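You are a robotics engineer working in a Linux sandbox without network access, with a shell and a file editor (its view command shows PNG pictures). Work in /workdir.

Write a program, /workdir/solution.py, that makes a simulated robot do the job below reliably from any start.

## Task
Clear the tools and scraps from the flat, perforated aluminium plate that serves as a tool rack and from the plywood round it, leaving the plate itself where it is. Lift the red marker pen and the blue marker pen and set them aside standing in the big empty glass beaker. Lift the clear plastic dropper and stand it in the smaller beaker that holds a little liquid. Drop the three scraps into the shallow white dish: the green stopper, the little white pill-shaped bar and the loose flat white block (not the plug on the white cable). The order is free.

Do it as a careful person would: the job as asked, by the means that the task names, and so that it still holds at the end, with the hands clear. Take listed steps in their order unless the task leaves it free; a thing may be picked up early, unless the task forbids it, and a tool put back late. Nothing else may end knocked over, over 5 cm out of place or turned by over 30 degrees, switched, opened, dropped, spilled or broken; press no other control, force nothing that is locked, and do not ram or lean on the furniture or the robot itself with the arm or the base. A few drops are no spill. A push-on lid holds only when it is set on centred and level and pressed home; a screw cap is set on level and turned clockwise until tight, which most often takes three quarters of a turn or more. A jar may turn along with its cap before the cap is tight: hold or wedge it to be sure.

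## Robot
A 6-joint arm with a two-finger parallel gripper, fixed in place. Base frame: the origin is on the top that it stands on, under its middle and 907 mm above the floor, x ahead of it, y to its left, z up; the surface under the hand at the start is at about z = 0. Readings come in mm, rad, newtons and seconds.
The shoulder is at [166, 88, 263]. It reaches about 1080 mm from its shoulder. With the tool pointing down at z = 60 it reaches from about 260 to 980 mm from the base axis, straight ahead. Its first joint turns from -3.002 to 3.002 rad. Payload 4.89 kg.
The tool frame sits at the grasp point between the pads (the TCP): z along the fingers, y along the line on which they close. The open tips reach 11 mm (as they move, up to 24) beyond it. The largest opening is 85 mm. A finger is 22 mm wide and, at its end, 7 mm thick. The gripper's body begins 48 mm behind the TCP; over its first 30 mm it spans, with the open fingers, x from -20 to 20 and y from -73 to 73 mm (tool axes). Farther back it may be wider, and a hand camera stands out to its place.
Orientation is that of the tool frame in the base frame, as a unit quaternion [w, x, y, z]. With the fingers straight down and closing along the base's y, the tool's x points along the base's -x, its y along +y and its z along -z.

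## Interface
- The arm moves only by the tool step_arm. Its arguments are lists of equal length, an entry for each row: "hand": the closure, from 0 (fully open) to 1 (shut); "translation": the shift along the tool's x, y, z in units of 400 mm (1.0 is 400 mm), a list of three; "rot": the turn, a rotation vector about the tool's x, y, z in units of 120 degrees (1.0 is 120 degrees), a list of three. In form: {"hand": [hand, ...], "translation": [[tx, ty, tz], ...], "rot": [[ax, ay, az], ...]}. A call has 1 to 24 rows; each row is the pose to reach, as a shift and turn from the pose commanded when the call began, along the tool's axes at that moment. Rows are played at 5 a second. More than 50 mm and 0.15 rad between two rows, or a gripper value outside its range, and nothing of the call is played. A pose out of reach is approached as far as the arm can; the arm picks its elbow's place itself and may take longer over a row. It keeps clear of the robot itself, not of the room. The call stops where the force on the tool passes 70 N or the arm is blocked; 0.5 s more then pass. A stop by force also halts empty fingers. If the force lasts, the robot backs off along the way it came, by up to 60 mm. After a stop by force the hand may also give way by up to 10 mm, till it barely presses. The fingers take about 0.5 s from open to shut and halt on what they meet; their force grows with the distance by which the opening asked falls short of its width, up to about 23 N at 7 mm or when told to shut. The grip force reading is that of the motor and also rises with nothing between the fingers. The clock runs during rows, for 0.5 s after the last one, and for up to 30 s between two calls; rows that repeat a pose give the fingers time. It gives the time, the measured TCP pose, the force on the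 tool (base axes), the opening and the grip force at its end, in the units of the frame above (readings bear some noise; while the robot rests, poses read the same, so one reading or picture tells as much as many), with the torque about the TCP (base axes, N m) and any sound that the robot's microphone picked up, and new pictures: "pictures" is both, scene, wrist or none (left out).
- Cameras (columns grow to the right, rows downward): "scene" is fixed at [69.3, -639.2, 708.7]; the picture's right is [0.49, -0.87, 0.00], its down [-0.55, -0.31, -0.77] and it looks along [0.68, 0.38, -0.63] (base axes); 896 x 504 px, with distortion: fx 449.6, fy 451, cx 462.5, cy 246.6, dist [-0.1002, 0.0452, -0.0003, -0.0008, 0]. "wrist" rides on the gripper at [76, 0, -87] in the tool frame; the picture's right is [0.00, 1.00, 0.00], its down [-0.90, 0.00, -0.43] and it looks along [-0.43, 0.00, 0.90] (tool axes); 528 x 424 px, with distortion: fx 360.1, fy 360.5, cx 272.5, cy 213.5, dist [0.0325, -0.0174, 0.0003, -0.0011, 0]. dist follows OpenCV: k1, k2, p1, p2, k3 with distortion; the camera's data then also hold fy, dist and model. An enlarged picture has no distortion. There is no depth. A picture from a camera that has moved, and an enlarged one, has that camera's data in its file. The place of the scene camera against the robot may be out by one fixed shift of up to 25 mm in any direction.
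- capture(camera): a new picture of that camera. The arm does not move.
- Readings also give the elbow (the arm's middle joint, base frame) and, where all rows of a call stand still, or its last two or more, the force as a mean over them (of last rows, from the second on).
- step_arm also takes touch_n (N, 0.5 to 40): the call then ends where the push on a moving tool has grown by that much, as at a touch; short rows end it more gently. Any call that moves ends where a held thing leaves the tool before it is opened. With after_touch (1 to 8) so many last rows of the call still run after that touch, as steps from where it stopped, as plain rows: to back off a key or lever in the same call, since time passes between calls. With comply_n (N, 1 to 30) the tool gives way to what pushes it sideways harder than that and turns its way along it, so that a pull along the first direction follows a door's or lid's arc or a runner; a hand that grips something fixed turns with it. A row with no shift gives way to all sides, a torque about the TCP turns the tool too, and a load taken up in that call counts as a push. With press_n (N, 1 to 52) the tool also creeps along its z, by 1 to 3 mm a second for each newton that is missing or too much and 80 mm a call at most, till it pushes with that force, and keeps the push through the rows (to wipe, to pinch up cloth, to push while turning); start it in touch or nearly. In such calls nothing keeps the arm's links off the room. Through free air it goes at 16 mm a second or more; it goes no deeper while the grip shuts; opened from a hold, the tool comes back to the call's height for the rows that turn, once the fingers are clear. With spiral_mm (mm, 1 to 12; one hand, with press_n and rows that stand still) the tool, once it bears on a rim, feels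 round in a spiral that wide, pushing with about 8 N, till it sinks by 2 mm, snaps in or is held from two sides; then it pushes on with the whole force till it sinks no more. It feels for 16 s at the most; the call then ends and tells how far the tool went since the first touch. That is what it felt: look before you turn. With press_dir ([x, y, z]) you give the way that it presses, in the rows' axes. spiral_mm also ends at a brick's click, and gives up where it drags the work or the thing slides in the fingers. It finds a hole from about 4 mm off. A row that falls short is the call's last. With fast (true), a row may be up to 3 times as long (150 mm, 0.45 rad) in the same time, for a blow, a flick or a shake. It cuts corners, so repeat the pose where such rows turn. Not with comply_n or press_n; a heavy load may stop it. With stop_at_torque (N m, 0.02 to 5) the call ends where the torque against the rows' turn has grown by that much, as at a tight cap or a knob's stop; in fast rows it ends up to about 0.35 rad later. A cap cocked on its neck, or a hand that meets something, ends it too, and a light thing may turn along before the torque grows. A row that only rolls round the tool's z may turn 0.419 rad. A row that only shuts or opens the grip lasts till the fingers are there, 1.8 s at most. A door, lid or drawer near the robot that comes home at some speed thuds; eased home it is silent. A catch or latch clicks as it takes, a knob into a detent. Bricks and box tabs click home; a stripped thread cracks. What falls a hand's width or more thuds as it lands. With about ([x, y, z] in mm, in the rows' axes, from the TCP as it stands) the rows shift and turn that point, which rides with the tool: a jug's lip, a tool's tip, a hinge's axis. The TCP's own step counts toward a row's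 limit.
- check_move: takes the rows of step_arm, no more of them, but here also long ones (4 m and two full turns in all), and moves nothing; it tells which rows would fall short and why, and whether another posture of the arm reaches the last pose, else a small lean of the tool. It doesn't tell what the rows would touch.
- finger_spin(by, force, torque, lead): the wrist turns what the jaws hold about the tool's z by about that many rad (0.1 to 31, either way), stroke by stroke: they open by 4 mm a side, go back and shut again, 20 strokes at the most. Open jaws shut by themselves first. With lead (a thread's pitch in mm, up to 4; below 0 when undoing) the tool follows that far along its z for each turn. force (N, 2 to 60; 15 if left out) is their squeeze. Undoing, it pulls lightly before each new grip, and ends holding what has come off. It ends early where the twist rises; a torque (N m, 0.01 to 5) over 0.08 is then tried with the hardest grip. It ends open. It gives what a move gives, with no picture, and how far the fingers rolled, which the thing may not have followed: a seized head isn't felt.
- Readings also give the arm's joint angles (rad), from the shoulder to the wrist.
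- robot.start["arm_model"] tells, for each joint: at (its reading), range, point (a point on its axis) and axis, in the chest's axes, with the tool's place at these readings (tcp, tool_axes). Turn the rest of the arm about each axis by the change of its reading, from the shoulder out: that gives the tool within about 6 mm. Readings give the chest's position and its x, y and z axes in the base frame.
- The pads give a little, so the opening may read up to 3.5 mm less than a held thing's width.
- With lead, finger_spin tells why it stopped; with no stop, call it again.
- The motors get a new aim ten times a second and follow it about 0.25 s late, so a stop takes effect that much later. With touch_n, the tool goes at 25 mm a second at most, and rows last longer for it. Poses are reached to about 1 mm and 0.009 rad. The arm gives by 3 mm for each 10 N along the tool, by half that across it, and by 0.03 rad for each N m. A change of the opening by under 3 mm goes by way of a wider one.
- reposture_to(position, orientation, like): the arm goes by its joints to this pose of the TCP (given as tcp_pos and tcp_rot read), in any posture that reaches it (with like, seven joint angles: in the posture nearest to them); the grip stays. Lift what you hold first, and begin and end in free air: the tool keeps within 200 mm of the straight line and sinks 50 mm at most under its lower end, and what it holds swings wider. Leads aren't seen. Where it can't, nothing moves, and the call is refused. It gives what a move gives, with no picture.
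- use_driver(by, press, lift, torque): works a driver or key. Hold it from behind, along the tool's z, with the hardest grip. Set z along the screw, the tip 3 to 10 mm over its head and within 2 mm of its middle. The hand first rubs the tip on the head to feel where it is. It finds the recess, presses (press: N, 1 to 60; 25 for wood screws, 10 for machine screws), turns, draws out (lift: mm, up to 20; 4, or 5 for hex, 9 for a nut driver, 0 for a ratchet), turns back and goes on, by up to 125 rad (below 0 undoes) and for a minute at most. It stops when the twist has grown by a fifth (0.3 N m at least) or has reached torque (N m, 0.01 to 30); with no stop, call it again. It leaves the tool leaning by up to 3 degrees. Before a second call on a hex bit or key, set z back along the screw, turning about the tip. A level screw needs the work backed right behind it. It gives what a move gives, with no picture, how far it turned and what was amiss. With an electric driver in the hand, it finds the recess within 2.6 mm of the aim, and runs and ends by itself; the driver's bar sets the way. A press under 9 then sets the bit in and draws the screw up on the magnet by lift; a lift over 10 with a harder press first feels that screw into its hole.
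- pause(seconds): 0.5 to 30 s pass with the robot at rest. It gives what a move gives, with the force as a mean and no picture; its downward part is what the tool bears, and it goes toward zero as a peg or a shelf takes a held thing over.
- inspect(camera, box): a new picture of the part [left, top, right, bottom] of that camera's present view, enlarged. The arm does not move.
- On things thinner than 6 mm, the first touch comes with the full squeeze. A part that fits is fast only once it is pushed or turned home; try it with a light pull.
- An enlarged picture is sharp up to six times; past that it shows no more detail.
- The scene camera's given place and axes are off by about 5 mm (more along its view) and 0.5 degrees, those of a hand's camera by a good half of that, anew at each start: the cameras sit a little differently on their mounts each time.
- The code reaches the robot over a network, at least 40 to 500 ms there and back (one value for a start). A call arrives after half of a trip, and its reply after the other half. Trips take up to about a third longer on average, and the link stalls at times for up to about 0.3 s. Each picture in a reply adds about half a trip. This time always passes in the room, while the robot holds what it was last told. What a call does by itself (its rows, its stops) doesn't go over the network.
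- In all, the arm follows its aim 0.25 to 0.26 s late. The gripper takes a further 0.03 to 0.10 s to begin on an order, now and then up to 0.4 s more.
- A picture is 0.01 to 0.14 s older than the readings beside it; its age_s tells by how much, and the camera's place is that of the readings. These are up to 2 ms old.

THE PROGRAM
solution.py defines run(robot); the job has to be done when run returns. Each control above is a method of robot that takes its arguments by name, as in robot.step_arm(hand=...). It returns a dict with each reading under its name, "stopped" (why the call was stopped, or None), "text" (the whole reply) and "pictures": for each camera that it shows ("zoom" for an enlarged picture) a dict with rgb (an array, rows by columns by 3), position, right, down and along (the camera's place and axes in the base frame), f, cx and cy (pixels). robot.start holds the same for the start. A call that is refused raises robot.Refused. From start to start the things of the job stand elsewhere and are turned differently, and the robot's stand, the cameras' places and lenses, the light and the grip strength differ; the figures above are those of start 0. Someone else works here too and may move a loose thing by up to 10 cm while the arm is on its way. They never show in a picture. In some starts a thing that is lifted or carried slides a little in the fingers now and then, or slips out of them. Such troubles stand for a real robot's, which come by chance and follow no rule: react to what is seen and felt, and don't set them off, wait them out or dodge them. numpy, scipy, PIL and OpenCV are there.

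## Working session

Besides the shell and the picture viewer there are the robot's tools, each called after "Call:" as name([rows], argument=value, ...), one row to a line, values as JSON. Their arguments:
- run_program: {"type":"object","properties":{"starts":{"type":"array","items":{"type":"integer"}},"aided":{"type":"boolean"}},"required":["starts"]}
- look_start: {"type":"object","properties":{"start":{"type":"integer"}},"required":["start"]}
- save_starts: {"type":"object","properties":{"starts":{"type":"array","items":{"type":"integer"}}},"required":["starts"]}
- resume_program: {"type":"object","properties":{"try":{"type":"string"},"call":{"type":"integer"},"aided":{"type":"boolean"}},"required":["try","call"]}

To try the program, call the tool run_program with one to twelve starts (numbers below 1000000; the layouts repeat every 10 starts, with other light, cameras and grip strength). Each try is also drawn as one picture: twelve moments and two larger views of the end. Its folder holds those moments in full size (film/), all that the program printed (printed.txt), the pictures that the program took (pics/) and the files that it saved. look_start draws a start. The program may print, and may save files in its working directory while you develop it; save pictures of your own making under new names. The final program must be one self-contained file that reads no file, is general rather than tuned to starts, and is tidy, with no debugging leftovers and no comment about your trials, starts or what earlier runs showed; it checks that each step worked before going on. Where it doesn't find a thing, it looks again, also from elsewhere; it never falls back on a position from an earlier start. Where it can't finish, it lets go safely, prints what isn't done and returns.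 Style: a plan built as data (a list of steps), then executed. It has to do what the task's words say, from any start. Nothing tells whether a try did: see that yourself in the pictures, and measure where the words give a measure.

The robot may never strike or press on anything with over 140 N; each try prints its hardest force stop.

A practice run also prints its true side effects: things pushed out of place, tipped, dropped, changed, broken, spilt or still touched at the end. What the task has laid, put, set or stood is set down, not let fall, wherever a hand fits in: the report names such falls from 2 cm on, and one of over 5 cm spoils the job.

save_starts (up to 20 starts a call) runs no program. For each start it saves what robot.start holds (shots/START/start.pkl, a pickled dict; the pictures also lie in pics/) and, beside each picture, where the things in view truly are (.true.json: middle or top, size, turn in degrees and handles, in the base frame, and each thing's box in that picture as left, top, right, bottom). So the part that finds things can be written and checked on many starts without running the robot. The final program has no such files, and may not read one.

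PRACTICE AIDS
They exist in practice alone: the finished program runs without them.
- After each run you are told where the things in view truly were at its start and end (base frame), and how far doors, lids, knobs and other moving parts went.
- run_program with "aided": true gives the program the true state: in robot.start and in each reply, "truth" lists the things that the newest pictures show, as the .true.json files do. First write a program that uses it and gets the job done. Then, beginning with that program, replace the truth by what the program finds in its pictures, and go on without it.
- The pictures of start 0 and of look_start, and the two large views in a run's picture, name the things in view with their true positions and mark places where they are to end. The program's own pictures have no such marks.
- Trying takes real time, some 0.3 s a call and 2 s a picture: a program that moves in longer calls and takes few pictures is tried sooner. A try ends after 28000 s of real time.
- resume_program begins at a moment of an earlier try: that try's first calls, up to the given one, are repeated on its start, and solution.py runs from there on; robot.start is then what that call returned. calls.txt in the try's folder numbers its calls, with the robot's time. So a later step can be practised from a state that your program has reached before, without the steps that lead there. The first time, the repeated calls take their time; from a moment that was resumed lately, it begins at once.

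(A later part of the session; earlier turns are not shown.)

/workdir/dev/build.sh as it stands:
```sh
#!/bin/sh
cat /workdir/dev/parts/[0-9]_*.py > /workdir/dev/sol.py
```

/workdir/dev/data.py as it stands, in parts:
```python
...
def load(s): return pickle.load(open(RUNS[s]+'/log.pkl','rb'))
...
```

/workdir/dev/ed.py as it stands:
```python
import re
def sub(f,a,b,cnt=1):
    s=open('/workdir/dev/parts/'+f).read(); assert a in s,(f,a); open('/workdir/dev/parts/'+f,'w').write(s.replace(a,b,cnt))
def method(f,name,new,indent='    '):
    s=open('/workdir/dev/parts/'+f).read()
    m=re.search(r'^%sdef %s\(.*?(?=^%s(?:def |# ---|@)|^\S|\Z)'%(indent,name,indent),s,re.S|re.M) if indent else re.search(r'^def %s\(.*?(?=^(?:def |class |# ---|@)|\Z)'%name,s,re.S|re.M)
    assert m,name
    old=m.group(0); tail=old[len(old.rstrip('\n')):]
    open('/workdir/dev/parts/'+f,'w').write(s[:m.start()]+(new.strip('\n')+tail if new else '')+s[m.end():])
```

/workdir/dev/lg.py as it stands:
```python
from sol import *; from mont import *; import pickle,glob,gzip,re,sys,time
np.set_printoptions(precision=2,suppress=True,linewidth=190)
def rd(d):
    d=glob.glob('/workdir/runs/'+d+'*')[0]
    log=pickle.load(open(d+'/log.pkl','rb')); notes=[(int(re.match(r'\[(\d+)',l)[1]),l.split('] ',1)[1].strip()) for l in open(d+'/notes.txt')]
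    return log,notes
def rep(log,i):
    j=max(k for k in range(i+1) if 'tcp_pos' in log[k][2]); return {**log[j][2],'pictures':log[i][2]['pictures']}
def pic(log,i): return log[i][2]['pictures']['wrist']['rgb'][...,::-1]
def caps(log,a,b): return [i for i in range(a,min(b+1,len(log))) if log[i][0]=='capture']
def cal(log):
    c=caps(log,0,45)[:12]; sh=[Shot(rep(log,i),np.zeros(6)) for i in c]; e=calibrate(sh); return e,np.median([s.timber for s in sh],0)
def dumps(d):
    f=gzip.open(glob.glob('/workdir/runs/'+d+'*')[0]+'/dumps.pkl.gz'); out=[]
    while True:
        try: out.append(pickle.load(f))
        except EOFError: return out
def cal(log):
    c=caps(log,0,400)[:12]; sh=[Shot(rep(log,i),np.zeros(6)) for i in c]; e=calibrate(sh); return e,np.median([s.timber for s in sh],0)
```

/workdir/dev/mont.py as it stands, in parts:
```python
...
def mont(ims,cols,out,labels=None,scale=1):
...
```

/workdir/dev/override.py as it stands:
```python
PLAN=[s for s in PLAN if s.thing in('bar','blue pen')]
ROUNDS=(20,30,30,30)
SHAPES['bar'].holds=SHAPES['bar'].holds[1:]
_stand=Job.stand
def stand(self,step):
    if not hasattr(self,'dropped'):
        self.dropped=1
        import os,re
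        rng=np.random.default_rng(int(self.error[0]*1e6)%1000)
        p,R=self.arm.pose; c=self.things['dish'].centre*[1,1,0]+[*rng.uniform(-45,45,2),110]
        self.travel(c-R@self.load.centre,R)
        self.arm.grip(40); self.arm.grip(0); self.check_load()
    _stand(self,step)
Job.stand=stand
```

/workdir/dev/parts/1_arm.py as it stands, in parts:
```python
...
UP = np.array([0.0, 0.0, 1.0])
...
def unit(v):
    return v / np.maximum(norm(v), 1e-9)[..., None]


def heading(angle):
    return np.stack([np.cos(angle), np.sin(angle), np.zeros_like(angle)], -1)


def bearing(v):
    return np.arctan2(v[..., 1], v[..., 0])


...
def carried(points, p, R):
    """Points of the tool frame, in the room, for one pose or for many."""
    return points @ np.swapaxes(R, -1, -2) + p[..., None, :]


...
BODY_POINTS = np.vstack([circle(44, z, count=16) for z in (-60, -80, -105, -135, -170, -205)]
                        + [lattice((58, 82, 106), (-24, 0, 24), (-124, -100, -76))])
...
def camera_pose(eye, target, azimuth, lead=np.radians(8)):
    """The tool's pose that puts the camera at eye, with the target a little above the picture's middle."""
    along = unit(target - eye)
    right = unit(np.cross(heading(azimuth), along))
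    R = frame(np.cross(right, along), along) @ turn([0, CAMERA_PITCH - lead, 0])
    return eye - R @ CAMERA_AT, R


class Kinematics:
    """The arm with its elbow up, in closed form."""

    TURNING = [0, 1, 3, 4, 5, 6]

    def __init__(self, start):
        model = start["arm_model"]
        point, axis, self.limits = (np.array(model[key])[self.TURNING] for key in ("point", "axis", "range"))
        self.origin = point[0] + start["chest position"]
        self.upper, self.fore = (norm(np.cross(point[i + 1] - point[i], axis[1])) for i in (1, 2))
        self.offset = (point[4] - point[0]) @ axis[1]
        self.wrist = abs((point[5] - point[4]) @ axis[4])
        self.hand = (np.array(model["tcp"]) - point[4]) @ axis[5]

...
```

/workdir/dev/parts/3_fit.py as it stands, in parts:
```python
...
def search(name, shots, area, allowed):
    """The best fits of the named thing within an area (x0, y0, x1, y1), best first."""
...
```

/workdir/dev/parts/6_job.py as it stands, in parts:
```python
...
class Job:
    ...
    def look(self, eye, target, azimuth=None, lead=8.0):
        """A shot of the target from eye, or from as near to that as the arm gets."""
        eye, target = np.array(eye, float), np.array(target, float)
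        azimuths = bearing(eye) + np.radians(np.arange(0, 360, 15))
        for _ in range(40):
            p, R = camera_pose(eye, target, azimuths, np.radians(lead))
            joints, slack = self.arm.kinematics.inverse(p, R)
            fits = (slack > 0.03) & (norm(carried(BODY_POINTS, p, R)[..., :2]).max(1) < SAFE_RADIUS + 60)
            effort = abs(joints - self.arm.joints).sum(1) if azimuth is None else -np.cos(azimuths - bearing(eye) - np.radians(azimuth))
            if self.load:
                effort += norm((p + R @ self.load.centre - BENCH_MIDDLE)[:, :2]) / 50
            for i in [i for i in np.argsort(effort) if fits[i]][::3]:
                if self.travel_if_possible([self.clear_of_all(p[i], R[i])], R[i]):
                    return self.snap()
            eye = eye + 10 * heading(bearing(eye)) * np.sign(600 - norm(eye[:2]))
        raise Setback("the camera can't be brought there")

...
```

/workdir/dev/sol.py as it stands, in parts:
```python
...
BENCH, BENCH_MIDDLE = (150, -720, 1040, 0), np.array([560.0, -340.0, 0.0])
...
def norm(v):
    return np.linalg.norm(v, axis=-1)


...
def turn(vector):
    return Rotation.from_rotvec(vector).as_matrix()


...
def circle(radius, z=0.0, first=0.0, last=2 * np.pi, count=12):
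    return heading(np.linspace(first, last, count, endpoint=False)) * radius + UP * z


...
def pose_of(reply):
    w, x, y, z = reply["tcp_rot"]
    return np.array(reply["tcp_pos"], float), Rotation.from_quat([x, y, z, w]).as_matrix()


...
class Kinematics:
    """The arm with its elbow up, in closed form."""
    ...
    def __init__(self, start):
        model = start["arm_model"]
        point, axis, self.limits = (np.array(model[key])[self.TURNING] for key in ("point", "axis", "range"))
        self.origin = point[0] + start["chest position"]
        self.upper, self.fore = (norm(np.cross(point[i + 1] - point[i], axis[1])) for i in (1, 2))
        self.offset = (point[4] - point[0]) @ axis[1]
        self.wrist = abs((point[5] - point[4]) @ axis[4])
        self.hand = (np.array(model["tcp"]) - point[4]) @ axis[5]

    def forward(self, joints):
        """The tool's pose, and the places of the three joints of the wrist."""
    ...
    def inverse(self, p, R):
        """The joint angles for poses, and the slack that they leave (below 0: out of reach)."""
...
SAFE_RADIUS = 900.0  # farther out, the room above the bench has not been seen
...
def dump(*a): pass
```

```bash
cd /workdir/runs; grep -vE "CHECK|unreach" 013_start16/notes.txt | tail -22 | cut -c1-200; grep -E "CHECK|unreach" 013_start16/notes.txt | awk 'NR<30 || (NR%101==0) || (NR%101==1)' | cut -c1-130 | head -70
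```

```text
[83 161s] lowered, no touch
[84 163s] shut 25.0 24.8 [3.1, 0.2, 6.5] tipz -0.4
[89 169s] over dish [0.3 1.  0. ] 0.65
[91 174s] lowered 7.3 [0.6, 0.6, 0.5] 25.0
[98 182s] sight dish [ 692.6 -423.7    9.5] [1.  0.8 0. ] 0.83
[98 182s] confirm bar (array([ 689., -399.,   -6.]), array([0.77, 0.64, 0.  ]), 0.76, 0.72)
[108 193s] examine blue pen [ 733.8 -402.8   23.9] [-0.76 -0.63 -0.18] 0.83 0.7
[108 193s] grasp blue pen [ 687.9 -440.5   36.3] [-0.69 -0.57 -0.45] [ 0.35  0.28 -0.89] gap 29.6 sink 4.8 enough -1.2 cost 0.0 (30, 54, 16.6, False, -1, 0.0, 0.28)
[113 209s] hover blue pen [ 0.6 -0.1 -0.3] 0.85 of 0.83 gap 29.4
[116 215s] lowered, no touch
[117 217s] shut 16.8 24.7 [0.0, 0.8, 1.0] tipz 6.3
[122 226s] sight big beaker [ 230.3 -325.6   47.5] [-1.1  1.1  0. ] 0.87
[122 226s] placing [[ 194. -338.  239.] [ 194. -338.  211.] [ 193. -340.  194.] [ 220. -330.  127.]] [-0.71 -0.31 -0.63] [-0.37 -0.13  0.92] 1.8
[133 236s] in hand [-49.4   0.   34.9] [ 0.96 -0.   -0.28] -> [-49.6  -0.7  34.8] [ 0.96  0.01 -0.28] 0.66 False
[135 245s] lowered 9.6 [-0.6, 0.4, 0.9] 16.8
[143 255s] sight big beaker [ 230.4 -326.2   47.5] [ 0.1 -0.6  0. ] 0.85
[475 260s] SETBACK blue pen the camera can't be brought there
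[479 331s] sight big beaker [ 230.7 -326.1   47.5] [0.3 0.1 0. ] 0.84
[814 338s] SETBACK blue pen the camera can't be brought there
[818 409s] sight big beaker [ 230.6 -326.    47.5] [-0.1  0.1  0. ] 0.84
[1153 416s] SETBACK blue pen the camera can't be brought there
[1154 484s] PRINT Not done: the blue pen is not in the big beaker (the camera can't be brought there).
[147 257s]   CHECK (row 11: the arm would meet the robot's body; short by 12.0 mm and 0.105 rad; no clear pos
[147 257s] unreachable [ 117. -314.  260.] [ 0.52  0.01 -0.85]
[148 257s]   CHECK (row 10: the arm would meet the robot's body; short by 13.0 mm and 0.157 rad; no clear pos
[148 257s] unreachable [ 100. -317.  248.] [ 0.63  0.04 -0.77]
[149 257s]   CHECK (row 9: the arm would meet the robot's body; short by 11.0 mm and 0.14 rad; no clear postu
[149 257s] unreachable [  87. -313.  236.] [ 0.72  0.01 -0.69]
[150 257s]   CHECK (row 8: the arm would meet the robot's body; short by 11.0 mm and 0.157 rad; no clear post
[150 257s] unreachable [  74. -291.  218.] [ 0.81 -0.14 -0.58]
[151 257s]   CHECK (row 11: the arm would meet the robot's body; short by 3.0 mm and 0.017 rad; no clear post
[151 257s] unreachable [ 130. -314.  264.] [ 0.46  0.   -0.89]
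[152 257s]   CHECK (row 12: the arm would meet the robot's body; short by 4.0 mm and 0.035 rad; no clear post
[152 257s] unreachable [ 139. -304.  268.] [ 0.4  -0.07 -0.92]
[156 260s]   CHECK (row 6: the arm would meet the robot's body; short by 3.0 mm and 0.035 rad; no clear postu
[156 260s] unreachable [ 157. -347.  264.] [ 0.33  0.1  -0.94]
[157 260s]   CHECK (row 8: the arm would meet the robot's body; short by 2.0 mm and 0.052 rad; no clear postu
[157 260s] unreachable [ 145. -320.  260.] [ 0.4  -0.07 -0.91]
[158 260s]   CHECK (row 5: the arm would meet the robot's body; short by 7.0 mm and 0.087 rad; another postur
[158 260s] unreachable [ 143. -390.  246.] [ 0.42  0.38 -0.83]
[159 260s]   CHECK (row 4: the arm would meet the robot's body; short by 4.0 mm and 0.07 rad; another posture
[159 260s] unreachable [ 121. -397.  228.] [ 0.56  0.42 -0.71]
[160 260s]   CHECK (row 4: the arm would meet the robot's body; short by 4.0 mm and 0.105 rad; no clear postu
[160 260s] unreachable [  95. -382.  212.] [ 0.73  0.33 -0.6 ]
[161 260s]   CHECK (row 4: the arm would meet the robot's body; short by 3.0 mm and 0.087 rad; no clear postu
[161 260s] unreachable [  83. -341.  210.] [ 0.8   0.06 -0.59]
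[162 260s]   CHECK (row 5: the arm would meet the robot's body; short by 1.0 mm and 0.07 rad; no clear postur
[162 260s] unreachable [  98. -312.  226.] [ 0.71 -0.13 -0.69]
[163 260s]   CHECK (row 8: the arm would meet the robot's body; short by 1.0 mm and 0.105 rad; no clear postu
[163 260s] unreachable [ 120. -305.  243.] [ 0.57 -0.17 -0.81]
[164 260s]   CHECK (row 6: the arm would meet the robot's body; short by 5.0 mm and 0.052 rad; no clear postu
[200 260s]   CHECK (row 4: the arm would meet the robot's body; short by 6.0 mm and 0.14 rad; no clear postur
[200 260s] unreachable [  98. -410.  209.] [ 0.69  0.45 -0.56]
[250 260s] unreachable [  92. -394.  238.] [ 0.7   0.25 -0.67]
[251 260s]   CHECK (row 4: the arm would meet the robot's body; short by 2.0 mm and 0.087 rad; no clear postu
[301 260s]   CHECK (row 4: the arm would meet the robot's body; short by 13.0 mm and 0.052 rad; another postu
[301 260s] unreachable [ 172. -486.  268.] [ 0.12  0.65 -0.75]
[351 260s] unreachable [ 156. -558.  232.] [ 0.18  0.89 -0.42]
[352 260s]   CHECK (row 3: the arm would meet the robot's body; short by 7.0 mm and 0.087 rad; another postur
[402 260s]   CHECK (row 3: the arm would meet the robot's body; short by 9.0 mm and 0.087 rad; another postur
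[402 260s] unreachable [ 109. -545.  221.] [ 0.49  0.8  -0.35]
[452 260s] unreachable [ 167. -510.  285.] [ 0.12  0.62 -0.78]
[453 260s]   CHECK (row 3: the arm would meet the robot's body; short by 6.0 mm and 0.017 rad; another postur
[513 338s]   CHECK (row 3: the arm would meet the robot's body; short by 3.0 mm and 0.035 rad; another postur
[513 338s] unreachable [ 146. -403.  244.] [ 0.39  0.44 -0.81]
[563 338s] unreachable [  99. -426.  210.] [ 0.67  0.52 -0.53]
[564 338s]   CHECK (row 3: the arm would meet the robot's body; short by 4.0 mm and 0.14 rad; no clear postur
[614 338s]   CHECK (row 3: the arm would meet the robot's body; short by 4.0 mm and 0.157 rad; no clear postu
[614 338s] unreachable [ 109. -408.  262.] [ 0.56  0.26 -0.78]
[664 338s] unreachable [ 174. -510.  269.] [ 0.09  0.7  -0.71]
[665 338s]   CHECK (row 2: the arm would meet the robot's body; short by 4.0 mm and 0.017 rad; another postur
[715 338s]   CHECK (row 2: the arm would meet the robot's body; short by 4.0 mm and 0.052 rad; another postur
[715 338s] unreachable [  92. -516.  233.] [ 0.61  0.66 -0.44]
[765 338s] unreachable [  92. -494.  259.] [ 0.6   0.52 -0.61]
[766 338s]   CHECK (row 3: the arm would meet the robot's body; short by 9.0 mm and 0.209 rad; another postur
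[823 411s]   CHECK (row 11: the arm would meet the robot's body; short by 12.0 mm and 0.175 rad; no clear pos
[823 411s] unreachable [ 108. -317.  254.] [ 0.58  0.03 -0.81]
[876 416s] unreachable [ 151. -421.  242.] [ 0.36  0.53 -0.77]
[877 416s]   CHECK (row 3: the arm would meet the robot's body; short by 6.0 mm and 0.07 rad; no clear postur
[927 416s]   CHECK (row 3: the arm would meet the robot's body; short by 6.0 mm and 0.157 rad; another postur
[927 416s] unreachable [  87. -418.  219.] [ 0.73  0.41 -0.55]
[977 416s] unreachable [ 109. -433.  268.] [ 0.54  0.34 -0.77]
[978 416s]   CHECK (row 3: the arm would meet the robot's body; short by 9.0 mm and 0.052 rad; another postur
[1028 416s]   CHECK (row 2: the arm would meet the robot's body; short by 7.0 mm and 0.017 rad; another postur
[1028 416s] unreachable [ 173. -549.  252.] [ 0.07  0.83 -0.55]
[1078 416s] unreachable [  92. -524.  235.] [ 0.6   0.67 -0.44]
[1079 416s]   CHECK (row 2: the arm would meet the robot's body; short by 6.0 mm and 0.052 rad; another postur
[1129 416s]   CHECK (row 2: the arm would meet the robot's body; short by 4.0 mm and 0.07 rad; another posture
[1129 416s] unreachable [ 109. -494.  280.] [ 0.49  0.48 -0.73]
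```

```bash
cd /workdir/dev; cat > t20.py <<'E'
from lg import *
X=[];Y=[];W=[];why={}
for d in sorted(glob.glob('/workdir/runs/009*')+glob.glob('/workdir/runs/01*')):
    d=d.split('/')[-1]; log,notes=rd(d); kin=Kinematics(log[0][2]); prev=log[0][2]
    for n,k,r in log:
        if n=='check_move':
            p,R=pose_of(prev); P=p+np.array(k['translation'])*400@R.T; Rs=R@turn(np.array(k['rot'])*np.radians(120))
            q=kin.inverse(P,Rs)[0]; m=re.search(r'\(row (\d+): ([^;]*);',r['text'])
            bad=int(m[1])-1 if m else None
            if m: why[m[2]]=why.get(m[2],0)+1; last=r['text']
            for i in range(len(q) if bad is None else bad+1): X.append(q[i]); Y.append(i==bad); W.append(kin.forward(q[i])[2])
        if 'tcp_pos' in r: prev=r
X,Y,W=map(np.array,(X,Y,W)); print(why,len(X),Y.sum()); print(last); print(kin.__dict__)
pickle.dump((X,Y,W,kin),open('self.pkl','wb'))
for j in range(6): print(j,np.percentile(X[Y,j],[0,5,50,95,100]),np.percentile(X[~Y,j],[0,5,50,95,100]))
ims=[]
for a,b in ((2,3),(2,4),(3,4),(3,5),(1,2),(4,5)):
    im=np.full((440,440,3),255,np.uint8); lo,hi=X.min(0),X.max(0)
    for x,y in sorted(zip(X,Y),key=lambda t:t[1]): cv2.circle(im,(int(10+420*(x[a]-lo[a])/(hi[a]-lo[a])),int(430-420*(x[b]-lo[b])/(hi[b]-lo[b]))),1,(0,0,255) if y else (160,160,160),-1)
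    ims.append(im)
mont(ims,3,'m0.png',['q%d %.1f..%.1f vs q%d %.1f..%.1f'%(a,lo[a],hi[a],b,lo[b],hi[b]) for a,b in ((2,3),(2,4),(3,4),(3,5),(1,2),(4,5))])
E
python t20.py
```

```text
{"the arm would meet the robot's body": 1050} 38216 1050
would fall short: row 2, 3, 4, 5, 6, 7, 8, 9, 10, 11, 12, 13, 14, 15, 16, 17, 18, 19 (row 2: the arm would meet the robot's body; short by 3.0 mm and 0.07 rad; another posture of the arm reaches the last pose)
{'limits': array([[-2.97,  2.97],
       [-1.66,  1.95],
       [ 0.03,  2.86],
       [-1.15,  4.76],
       [-2.97,  2.97],
       [-3.05,  3.05]]), 'origin': array([ 59.9,  -0.1, 263. ]), 'upper': np.float64(425.0827448648087), 'fore': np.float64(392.0492541043472), 'offset': np.float64(133.96220999999997), 'wrist': np.float64(100.0253), 'hand': np.float64(242.08586999999997)}
0 [-2.22 -2.11 -2.07 -1.94 -1.86] [-2.2  -2.07 -0.8  -0.32  0.11]
1 [-0.61 -0.59 -0.57 -0.3   0.15] [-0.68 -0.58  0.53  0.99  1.4 ]
2 [2.19 2.38 2.43 2.46 2.72] [0.25 0.87 1.47 2.47 2.73]
3 [1.7  1.71 1.76 1.79 2.89] [0.71 1.32 1.92 2.6  4.59]
4 [0.59 1.17 1.2  1.22 1.35] [0.57 1.14 1.53 2.32 2.62]
5 [-2.22 -1.83 -1.68 -0.83  2.05] [-2.96 -2.32 -0.7   1.5   2.96]
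```

View /workdir/dev/m0.png

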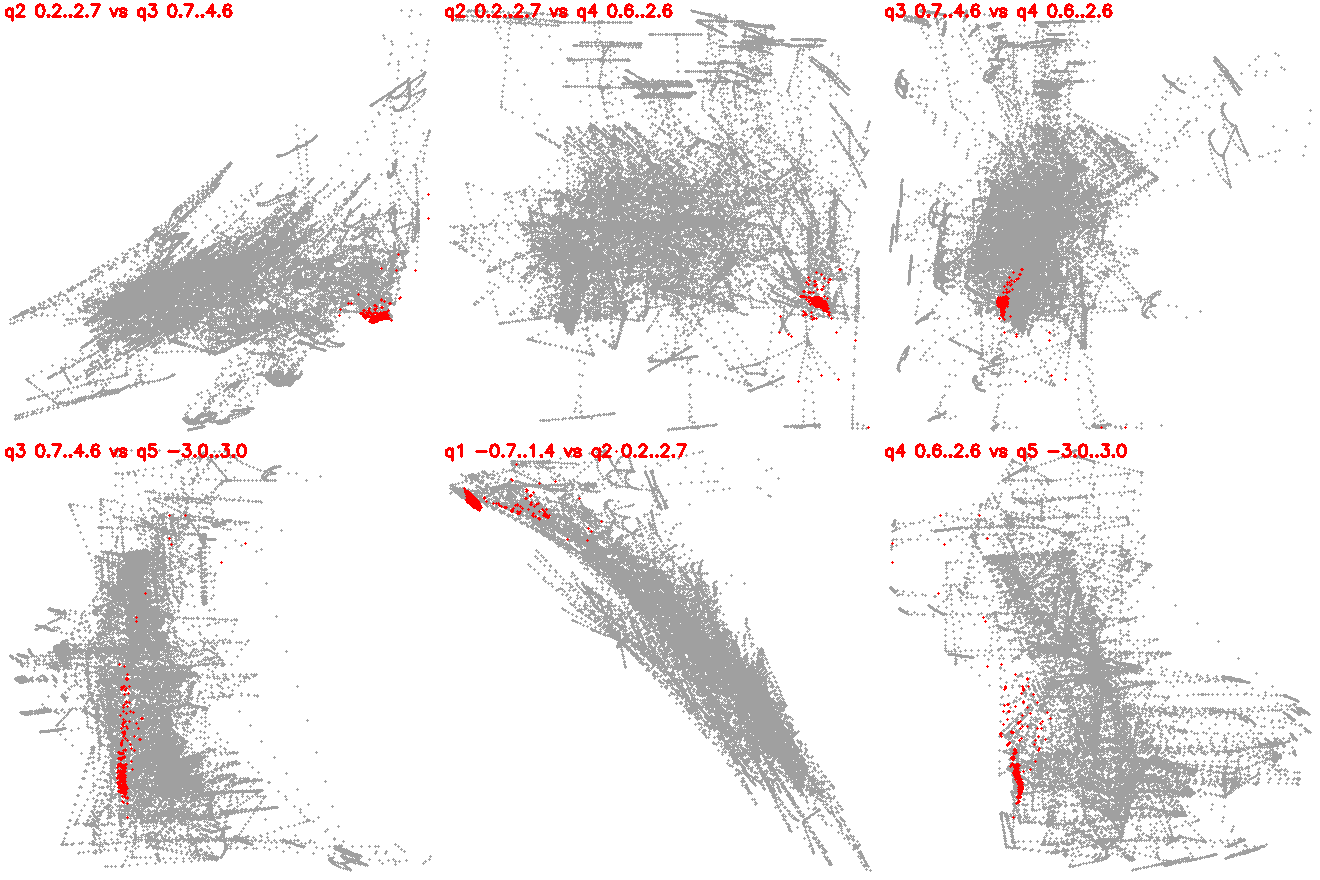

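```bash
cd /workdir/dev; cat > t21.py <<'E'
from lg import *
X,Y,W,kin=pickle.load(open('self.pkl','rb'))
P,R,_=kin.forward(X)
idx=np.flatnonzero(Y); _,u=np.unique((X[idx]*[0,4,4,4,4,1]).round(),axis=0,return_index=True)
for i in idx[u][:45]: print(X[i],W[i].round().ravel(),P[i].round())
log,_=rd('013_start16'); print({k:v for k,v in log[0][2]['arm_model'].items()})
ims=[]
def plot(A,B,t):
    im=np.full((440,440,3),255,np.uint8); m=X[:,2]>2.0; a0,a1,b0,b1=A[m].min(),A[m].max(),B[m].min(),B[m].max()
    for a,b,y in sorted(zip(A[m],B[m],Y[m]),key=lambda t:t[2]): cv2.circle(im,(int(10+420*(a-a0)/(a1-a0)),int(430-420*(b-b0)/(b1-b0))),1,(0,0,255) if y else (160,160,160),-1)
    cv2.putText(im,'%s %.0f..%.0f, %.0f..%.0f'%(t,a0,a1,b0,b1),(4,16),0,.5,(255,0,0),1); ims.append(im)
for k in range(3): plot(W[:,k,0],W[:,k,1],'w%d xy'%k)
for k in range(3): plot(norm((W[:,k]-kin.origin)[:,:2]),W[:,k,2],'w%d rz'%k)
mont(ims,3,'m0.png')
E
python t21.py
```

```text
[-2.06 -0.53  2.37  1.71  1.22 -1.79] [ -16. -143.  526.  102. -206.  526.   55. -294.  513.] [ 142. -308.  288.]
[-1.94 -0.43  2.4   1.76  1.12 -1.03] [  -6. -172.  498.  119. -220.  498.   84. -311.  478.] [ 199. -308.  265.]
[-2.22 -0.61  2.5   1.72  1.12 -0.07] [ -18. -103.  488.   89. -184.  488.   29. -263.  471.] [ 136. -298.  256.]
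[-2.06 -0.56  2.43  1.78  1.21 -1.87] [  -9. -130.  507.  109. -193.  507.   62. -281.  498.] [ 147. -304.  273.]
[-1.97 -0.44  2.41  1.75  1.21 -1.14] [ -10. -167.  496.  113. -219.  496.   75. -309.  474.] [ 173. -298.  253.]
[-2.18 -0.6   2.49  1.74  1.13 -0.41] [ -16. -108.  492.   93. -185.  492.   36. -266.  477.] [ 138. -299.  260.]
[-1.93 -0.37  2.36  1.76  1.2  -0.89] [ -12. -190.  498.  113. -238.  498.   79. -329.  475.] [ 179. -311.  256.]
[-1.9  -0.21  2.34  1.78  1.22 -0.42] [ -20. -231.  472.  107. -275.  472.   76. -364.  437.] [ 179. -317.  223.]
[-1.92 -0.33  2.39  1.78  1.25 -0.94] [ -11. -196.  480.  115. -242.  480.   82. -332.  452.] [ 176. -299.  232.]
[-2.   -0.28  2.45  1.77  1.27 -0.49] [ -26. -188.  449.   96. -243.  449.   58. -327.  410.] [ 160. -273.  197.]
[-1.92 -0.3   2.44  1.91  1.33 -1.12] [ -10. -193.  459.  116. -239.  459.   82. -331.  436.] [ 154. -300.  207.]
[-1.92 -0.15  2.54  2.33  0.82  2.05] [ -10. -191.  397.  115. -237.  397.   81. -331.  392.] [ 239. -379.  215.]
[-1.96 -0.23  2.53  2.18  1.05  1.72] [ -14. -182.  417.  109. -232.  417.   72. -324.  406.] [ 192. -348.  197.]
[-2.06 -0.35  2.64  2.19  1.01  2.05] [ -10. -132.  404.  109. -195.  404.   62. -283.  394.] [ 186. -324.  190.]
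[-1.97  0.    2.19  1.77  1.05 -0.09] [ -64. -295.  459.   60. -347.  459.   25. -431.  418.] [ 169. -398.  227.]
[-1.94  0.02  2.24  1.87  1.04  0.54] [ -52. -290.  437.   73. -338.  437.   39. -424.  399.] [ 183. -395.  206.]
[-1.89 -0.1   2.2   1.83  1.13 -0.72] [ -33. -282.  488.   94. -324.  488.   64. -415.  461.] [ 181. -392.  250.]
[-1.94  0.07  2.3   1.96  0.81  0.94] [ -50. -282.  405.   75. -330.  405.   42. -416.  365.] [ 222. -411.  204.]
[-1.96  0.01  2.26  1.88  1.03  0.6 ] [ -55. -281.  435.   69. -331.  435.   34. -417.  396.] [ 180. -390.  205.]
[-1.9  -0.04  2.44  2.21  0.84  1.64] [ -20. -236.  399.  107. -279.  399.   75. -372.  380.] [ 239. -391.  203.]
[-1.98  0.07  2.72  2.67  0.59  1.37] [  -7. -152.  320.  116. -205.  320.   76. -296.  308.] [ 268. -363.  175.]
[-1.97  0.15  2.72  2.89  0.59  1.64] [  -5. -156.  307.  119. -208.  307.   80. -300.  309.] [ 265. -381.  175.]
{'at': [-1.2809, 0.2515, 0.0, 1.51128, 1.76278, 1.5708, -1.28072], 'range': [[-2.96706, 2.96706], [-1.65806, 1.95477], [0.0, 0.0], [0.03491, 2.86234], [-1.15192, 4.76475], [-2.96706, 2.96706], [-3.05433, 3.05433]], 'point': [[60.0, 0.0, 0.0], [192.2, 39.5, 0.0], [192.2, 39.5, 0.0], [96.9, -99.3, 411.7], [207.0, -468.1, 336.9], [328.7, -431.7, 336.9], [357.3, -527.6, 236.9]], 'axis': [[0.0, 0.0, 1.0], [0.9583, 0.2859, 0.0], [0.0, 0.0, 0.0], [0.9583, 0.2859, 0.0], [-0.9583, -0.2859, 0.0], [-0.2859, 0.9583, 0.0001], [0.0, 0.0001, -1.0]], 'slides': [False, False, False, False, False, False, False], 'tcp': [357.3, -527.6, 94.8], 'tool_axes': [[-1.0, 0.0001, 0.0], [0.0001, 1.0, 0.0001], [0.0, 0.0001, -1.0]]}
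```

View /workdir/dev/m0.png

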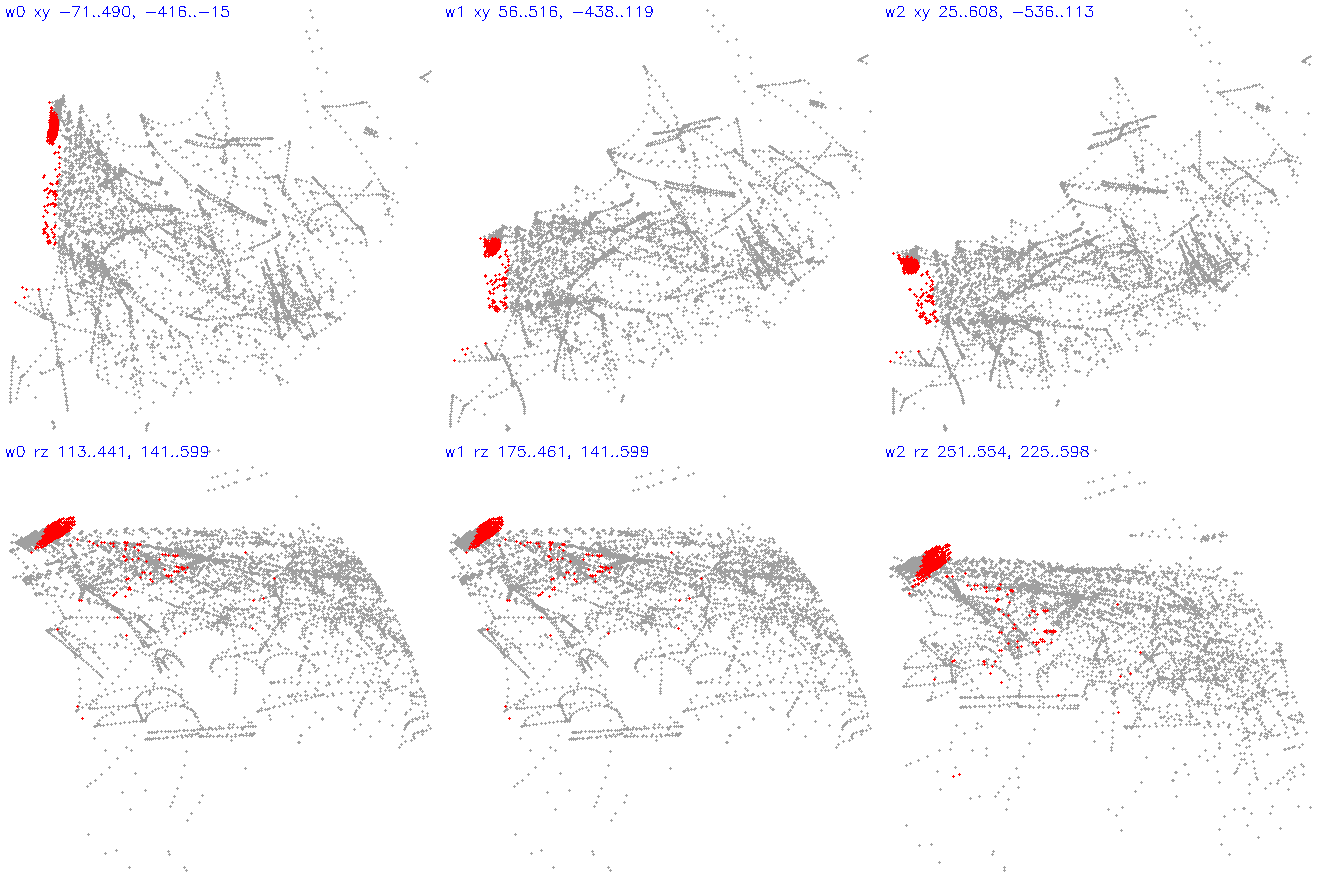

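```bash
cd /workdir/dev; cat > e.py <<'E'
from ed import *
sub('1_arm.py','''    TURNING = [0, 1, 3, 4, 5, 6]
''','''    TURNING = [0, 1, 3, 4, 5, 6]
    SWING = 1.85  # with the first joint turned farther back, the wrist can meet the robot's body
''')
sub('1_arm.py','''        self.origin = point[0]''','''        self.limits[0] = -self.SWING, self.SWING
        self.origin = point[0]''')
E
python e.py; ./build.sh; rm -f override.py; cat > t22.py <<'E'
from lg import *
log,_=rd('013_start16'); kin=Kinematics(log[0][2])
def look(eye,target,lead=8):
    eye=np.array(eye,float); az=bearing(eye)+np.radians(np.arange(0,360,15))
    for k in range(40):
        p,R=camera_pose(eye,np.array(target,float),az,np.radians(lead)); j,s=kin.inverse(p,R)
        fits=(s>0.03)&(norm(carried(BODY_POINTS,p,R)[...,:2]).max(1)<SAFE_RADIUS+60)
        if fits.any(): return k,fits.sum(),eye.round()[:2]
        eye=eye+10*heading(bearing(eye))*np.sign(600-norm(eye[:2]))
for b in [(229,-326),(272,-318),(286,-383),(309,-321),(160,-300),(200,-250),(180,-400),(484,-628),(571,-623)]:
    c=np.array([*b,47.]); rim=c+47*UP
    print(b,'sight',look(rim+215*UP-30*heading(bearing(rim)),rim,13))
    centre=c+40*UP; out=bearing(centre); middle=centre*[1,1,0]+130*unit(c*[1,1,0]-BENCH_MIDDLE)+320*UP
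    middle-=heading(out)*max(norm(middle[:2])+35-SAFE_RADIUS-10,70/3)
    print('    ',[look(e,centre) for e in middle+circle(70,0,out+np.pi/3,out+7*np.pi/3,3)])
E
python t22.py
```

```text
(229, -326) sight (0, np.int64(13), array([ 212., -301.]))
     [(0, np.int64(8), array([ 155., -295.])), (18, np.int64(2), array([  78., -421.])), (9, np.int64(2), array([  70., -454.]))]
(272, -318) sight (0, np.int64(17), array([ 252., -295.]))
     [(0, np.int64(10), array([ 196., -278.])), (10, np.int64(3), array([ 114., -332.])), (1, np.int64(3), array([ 107., -366.]))]
(286, -383) sight (0, np.int64(23), array([ 268., -359.]))
     [(0, np.int64(14), array([ 213., -376.])), (4, np.int64(1), array([ 114., -367.])), (0, np.int64(6), array([ 116., -449.]))]
(309, -321) sight (0, np.int64(23), array([ 288., -299.]))
     [(0, np.int64(12), array([ 231., -278.])), (4, np.int64(1), array([ 132., -280.])), (0, np.int64(6), array([ 144., -362.]))]
(160, -300) sight (0, np.int64(8), array([ 146., -274.]))
     [(0, np.int64(3), array([  90., -269.])), None, None]
(200, -250) sight (0, np.int64(9), array([ 181., -227.]))
     [(0, np.int64(1), array([ 129., -190.])), (31, np.int64(1), array([  49., -454.])), (17, np.int64(3), array([  55., -434.]))]
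(180, -400) sight (0, np.int64(13), array([ 168., -373.]))
     [(0, np.int64(8), array([ 112., -406.])), (27, np.int64(1), array([  24., -605.])), None]
(484, -628) sight (0, np.int64(23), array([ 466., -604.]))
     [(0, np.int64(9), array([ 506., -726.])), (0, np.int64(23), array([ 394., -680.])), (0, np.int64(6), array([ 410., -800.]))]
(571, -623) sight (0, np.int64(23), array([ 551., -601.]))
     [(0, np.int64(10), array([ 595., -684.])), (0, np.int64(22), array([ 479., -647.])), (0, np.int64(8), array([ 506., -766.]))]
```

```bash
cd /workdir/dev; sed -i 's/eye=eye+10\*heading.*/eye=eye+10*unit((BENCH_MIDDLE-eye)*[1,1,0])/' t22.py; cat >> t22.py <<'E'
for b in [(971,-244),(915,-342),(887,-100),(990,-150),(300,-200),(450,-650)]:
    centre=np.array([*b,5.]); out=bearing(centre); middle=centre*[1,1,0]+240*UP
    middle-=heading(out)*max(norm(middle[:2])+25-SAFE_RADIUS-10,50/3)
    print(b,[look(e,centre) for e in middle+circle(50,0,out+np.pi/3,out+7*np.pi/3,3)])
print([look(e,(*t,0))[:2] for e,t,a in SURVEY])
E
python t22.py | sed 's/np.int64//g; s/array//g'
```

```text
(229, -326) sight (0, (13), ([ 212., -301.]))
     [(0, (8), ([ 155., -295.])), (7, (1), ([ 114., -257.])), (4, (3), ([  96., -363.]))]
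(272, -318) sight (0, (17), ([ 252., -295.]))
     [(0, (10), ([ 196., -278.])), (5, (1), ([ 131., -248.])), (1, (3), ([ 114., -356.]))]
(286, -383) sight (0, (23), ([ 268., -359.]))
     [(0, (14), ([ 213., -376.])), (2, (2), ([ 122., -329.])), (0, (6), ([ 116., -449.]))]
(309, -321) sight (0, (23), ([ 288., -299.]))
     [(0, (12), ([ 231., -278.])), (3, (1), ([ 144., -250.])), (0, (6), ([ 144., -362.]))]
(160, -300) sight (0, (8), ([ 146., -274.]))
     [(0, (3), ([  90., -269.])), (11, (1), ([  94., -230.])), (9, (2), ([  73., -328.]))]
(200, -250) sight (0, (9), ([ 181., -227.]))
     [(0, (1), ([ 129., -190.])), (12, (2), ([ 129., -186.])), (6, (2), ([  93., -274.]))]
(180, -400) sight (0, (13), ([ 168., -373.]))
     [(0, (8), ([ 112., -406.])), (7, (2), ([  83., -336.])), (7, (3), ([  70., -442.]))]
(484, -628) sight (0, (23), ([ 466., -604.]))
     [(0, (9), ([ 506., -726.])), (0, (23), ([ 394., -680.])), (0, (6), ([ 410., -800.]))]
(571, -623) sight (0, (23), ([ 551., -601.]))
     [(0, (10), ([ 595., -684.])), (0, (22), ([ 479., -647.])), (0, (8), ([ 506., -766.]))]
(971, -244) [(0, (10), ([ 893., -180.])), (0, (22), ([ 810., -203.])), (0, (10), ([ 872., -264.]))]
(915, -342) [(0, (10), ([ 868., -278.])), (0, (22), ([ 782., -292.])), (0, (9), ([ 837., -359.]))]
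(887, -100) [(0, (12), ([900., -58.])), (0, (22), ([821., -93.])), (0, (11), ([ 890., -144.]))]
(990, -150) [(0, (10), ([906., -94.])), (0, (22), ([ 826., -125.])), (0, (10), ([ 893., -179.]))]
(300, -200) [(0, (18), ([ 331., -169.])), (0, (10), ([ 245., -163.])), (0, (19), ([ 283., -241.]))]
(450, -650) [(0, (23), ([ 490., -632.])), (0, (23), ([ 412., -595.])), (0, (23), ([ 419., -681.]))]
[(0, (22)), (0, (23)), (0, (23)), (0, (23)), (0, (23)), (0, (23)), (0, (23)), (0, (23)), (0, (23))]
```

```bash
cd /workdir/dev; cat > e.py <<'E'
from ed import *
sub('6_job.py','eye = eye + 10 * heading(bearing(eye)) * np.sign(600 - norm(eye[:2]))','eye = eye + 10 * unit((BENCH_MIDDLE - eye) * [1, 1, 0])')
E
python e.py; ./build.sh; ls override.py; cat > sm.sh <<'E'
#!/bin/bash
cd /workdir/runs; for d in $1*; do echo "== $d $(grep -c unreach $d/notes.txt) unreachable"; grep -E "SETBACK|STOPPED|route|SHORT|PRINT" $d/notes.txt | cut -c1-150
echo "  low: $(grep -oP 'lowered \K[-0-9.]+|lowered, \Kno' $d/notes.txt | tr '\n' ' ') | shut: $(grep -oP 'shut \K[0-9.]+' $d/notes.txt | tr '\n' ' ')| cost: $(grep -oP 'cost \K[0-9.]+' $d/notes.txt | tr '\n' ' ')"
echo "  conf: $(grep confirm $d/notes.txt | sed -E 's/.*confirm (...).* ([-0-9.]+|None)\)?$/\1\2/' | tr '\n' ' ')"
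echo "  hand: $(grep 'in hand' $d/notes.txt | awk '{print $(NF-1)}' | tr '\n' ' ') | place: $(grep placing $d/notes.txt | awk '{print $NF}' | tr '\n' ' ')"; done
E
chmod +x sm.sh; df -h /workdir | tail -1; du -sh /workdir/runs
```

```text
/dev/vda        252G  4.3G   77G   6% /
2.8G	/workdir/runs
ls: cannot access 'override.py': No such file or directory
```

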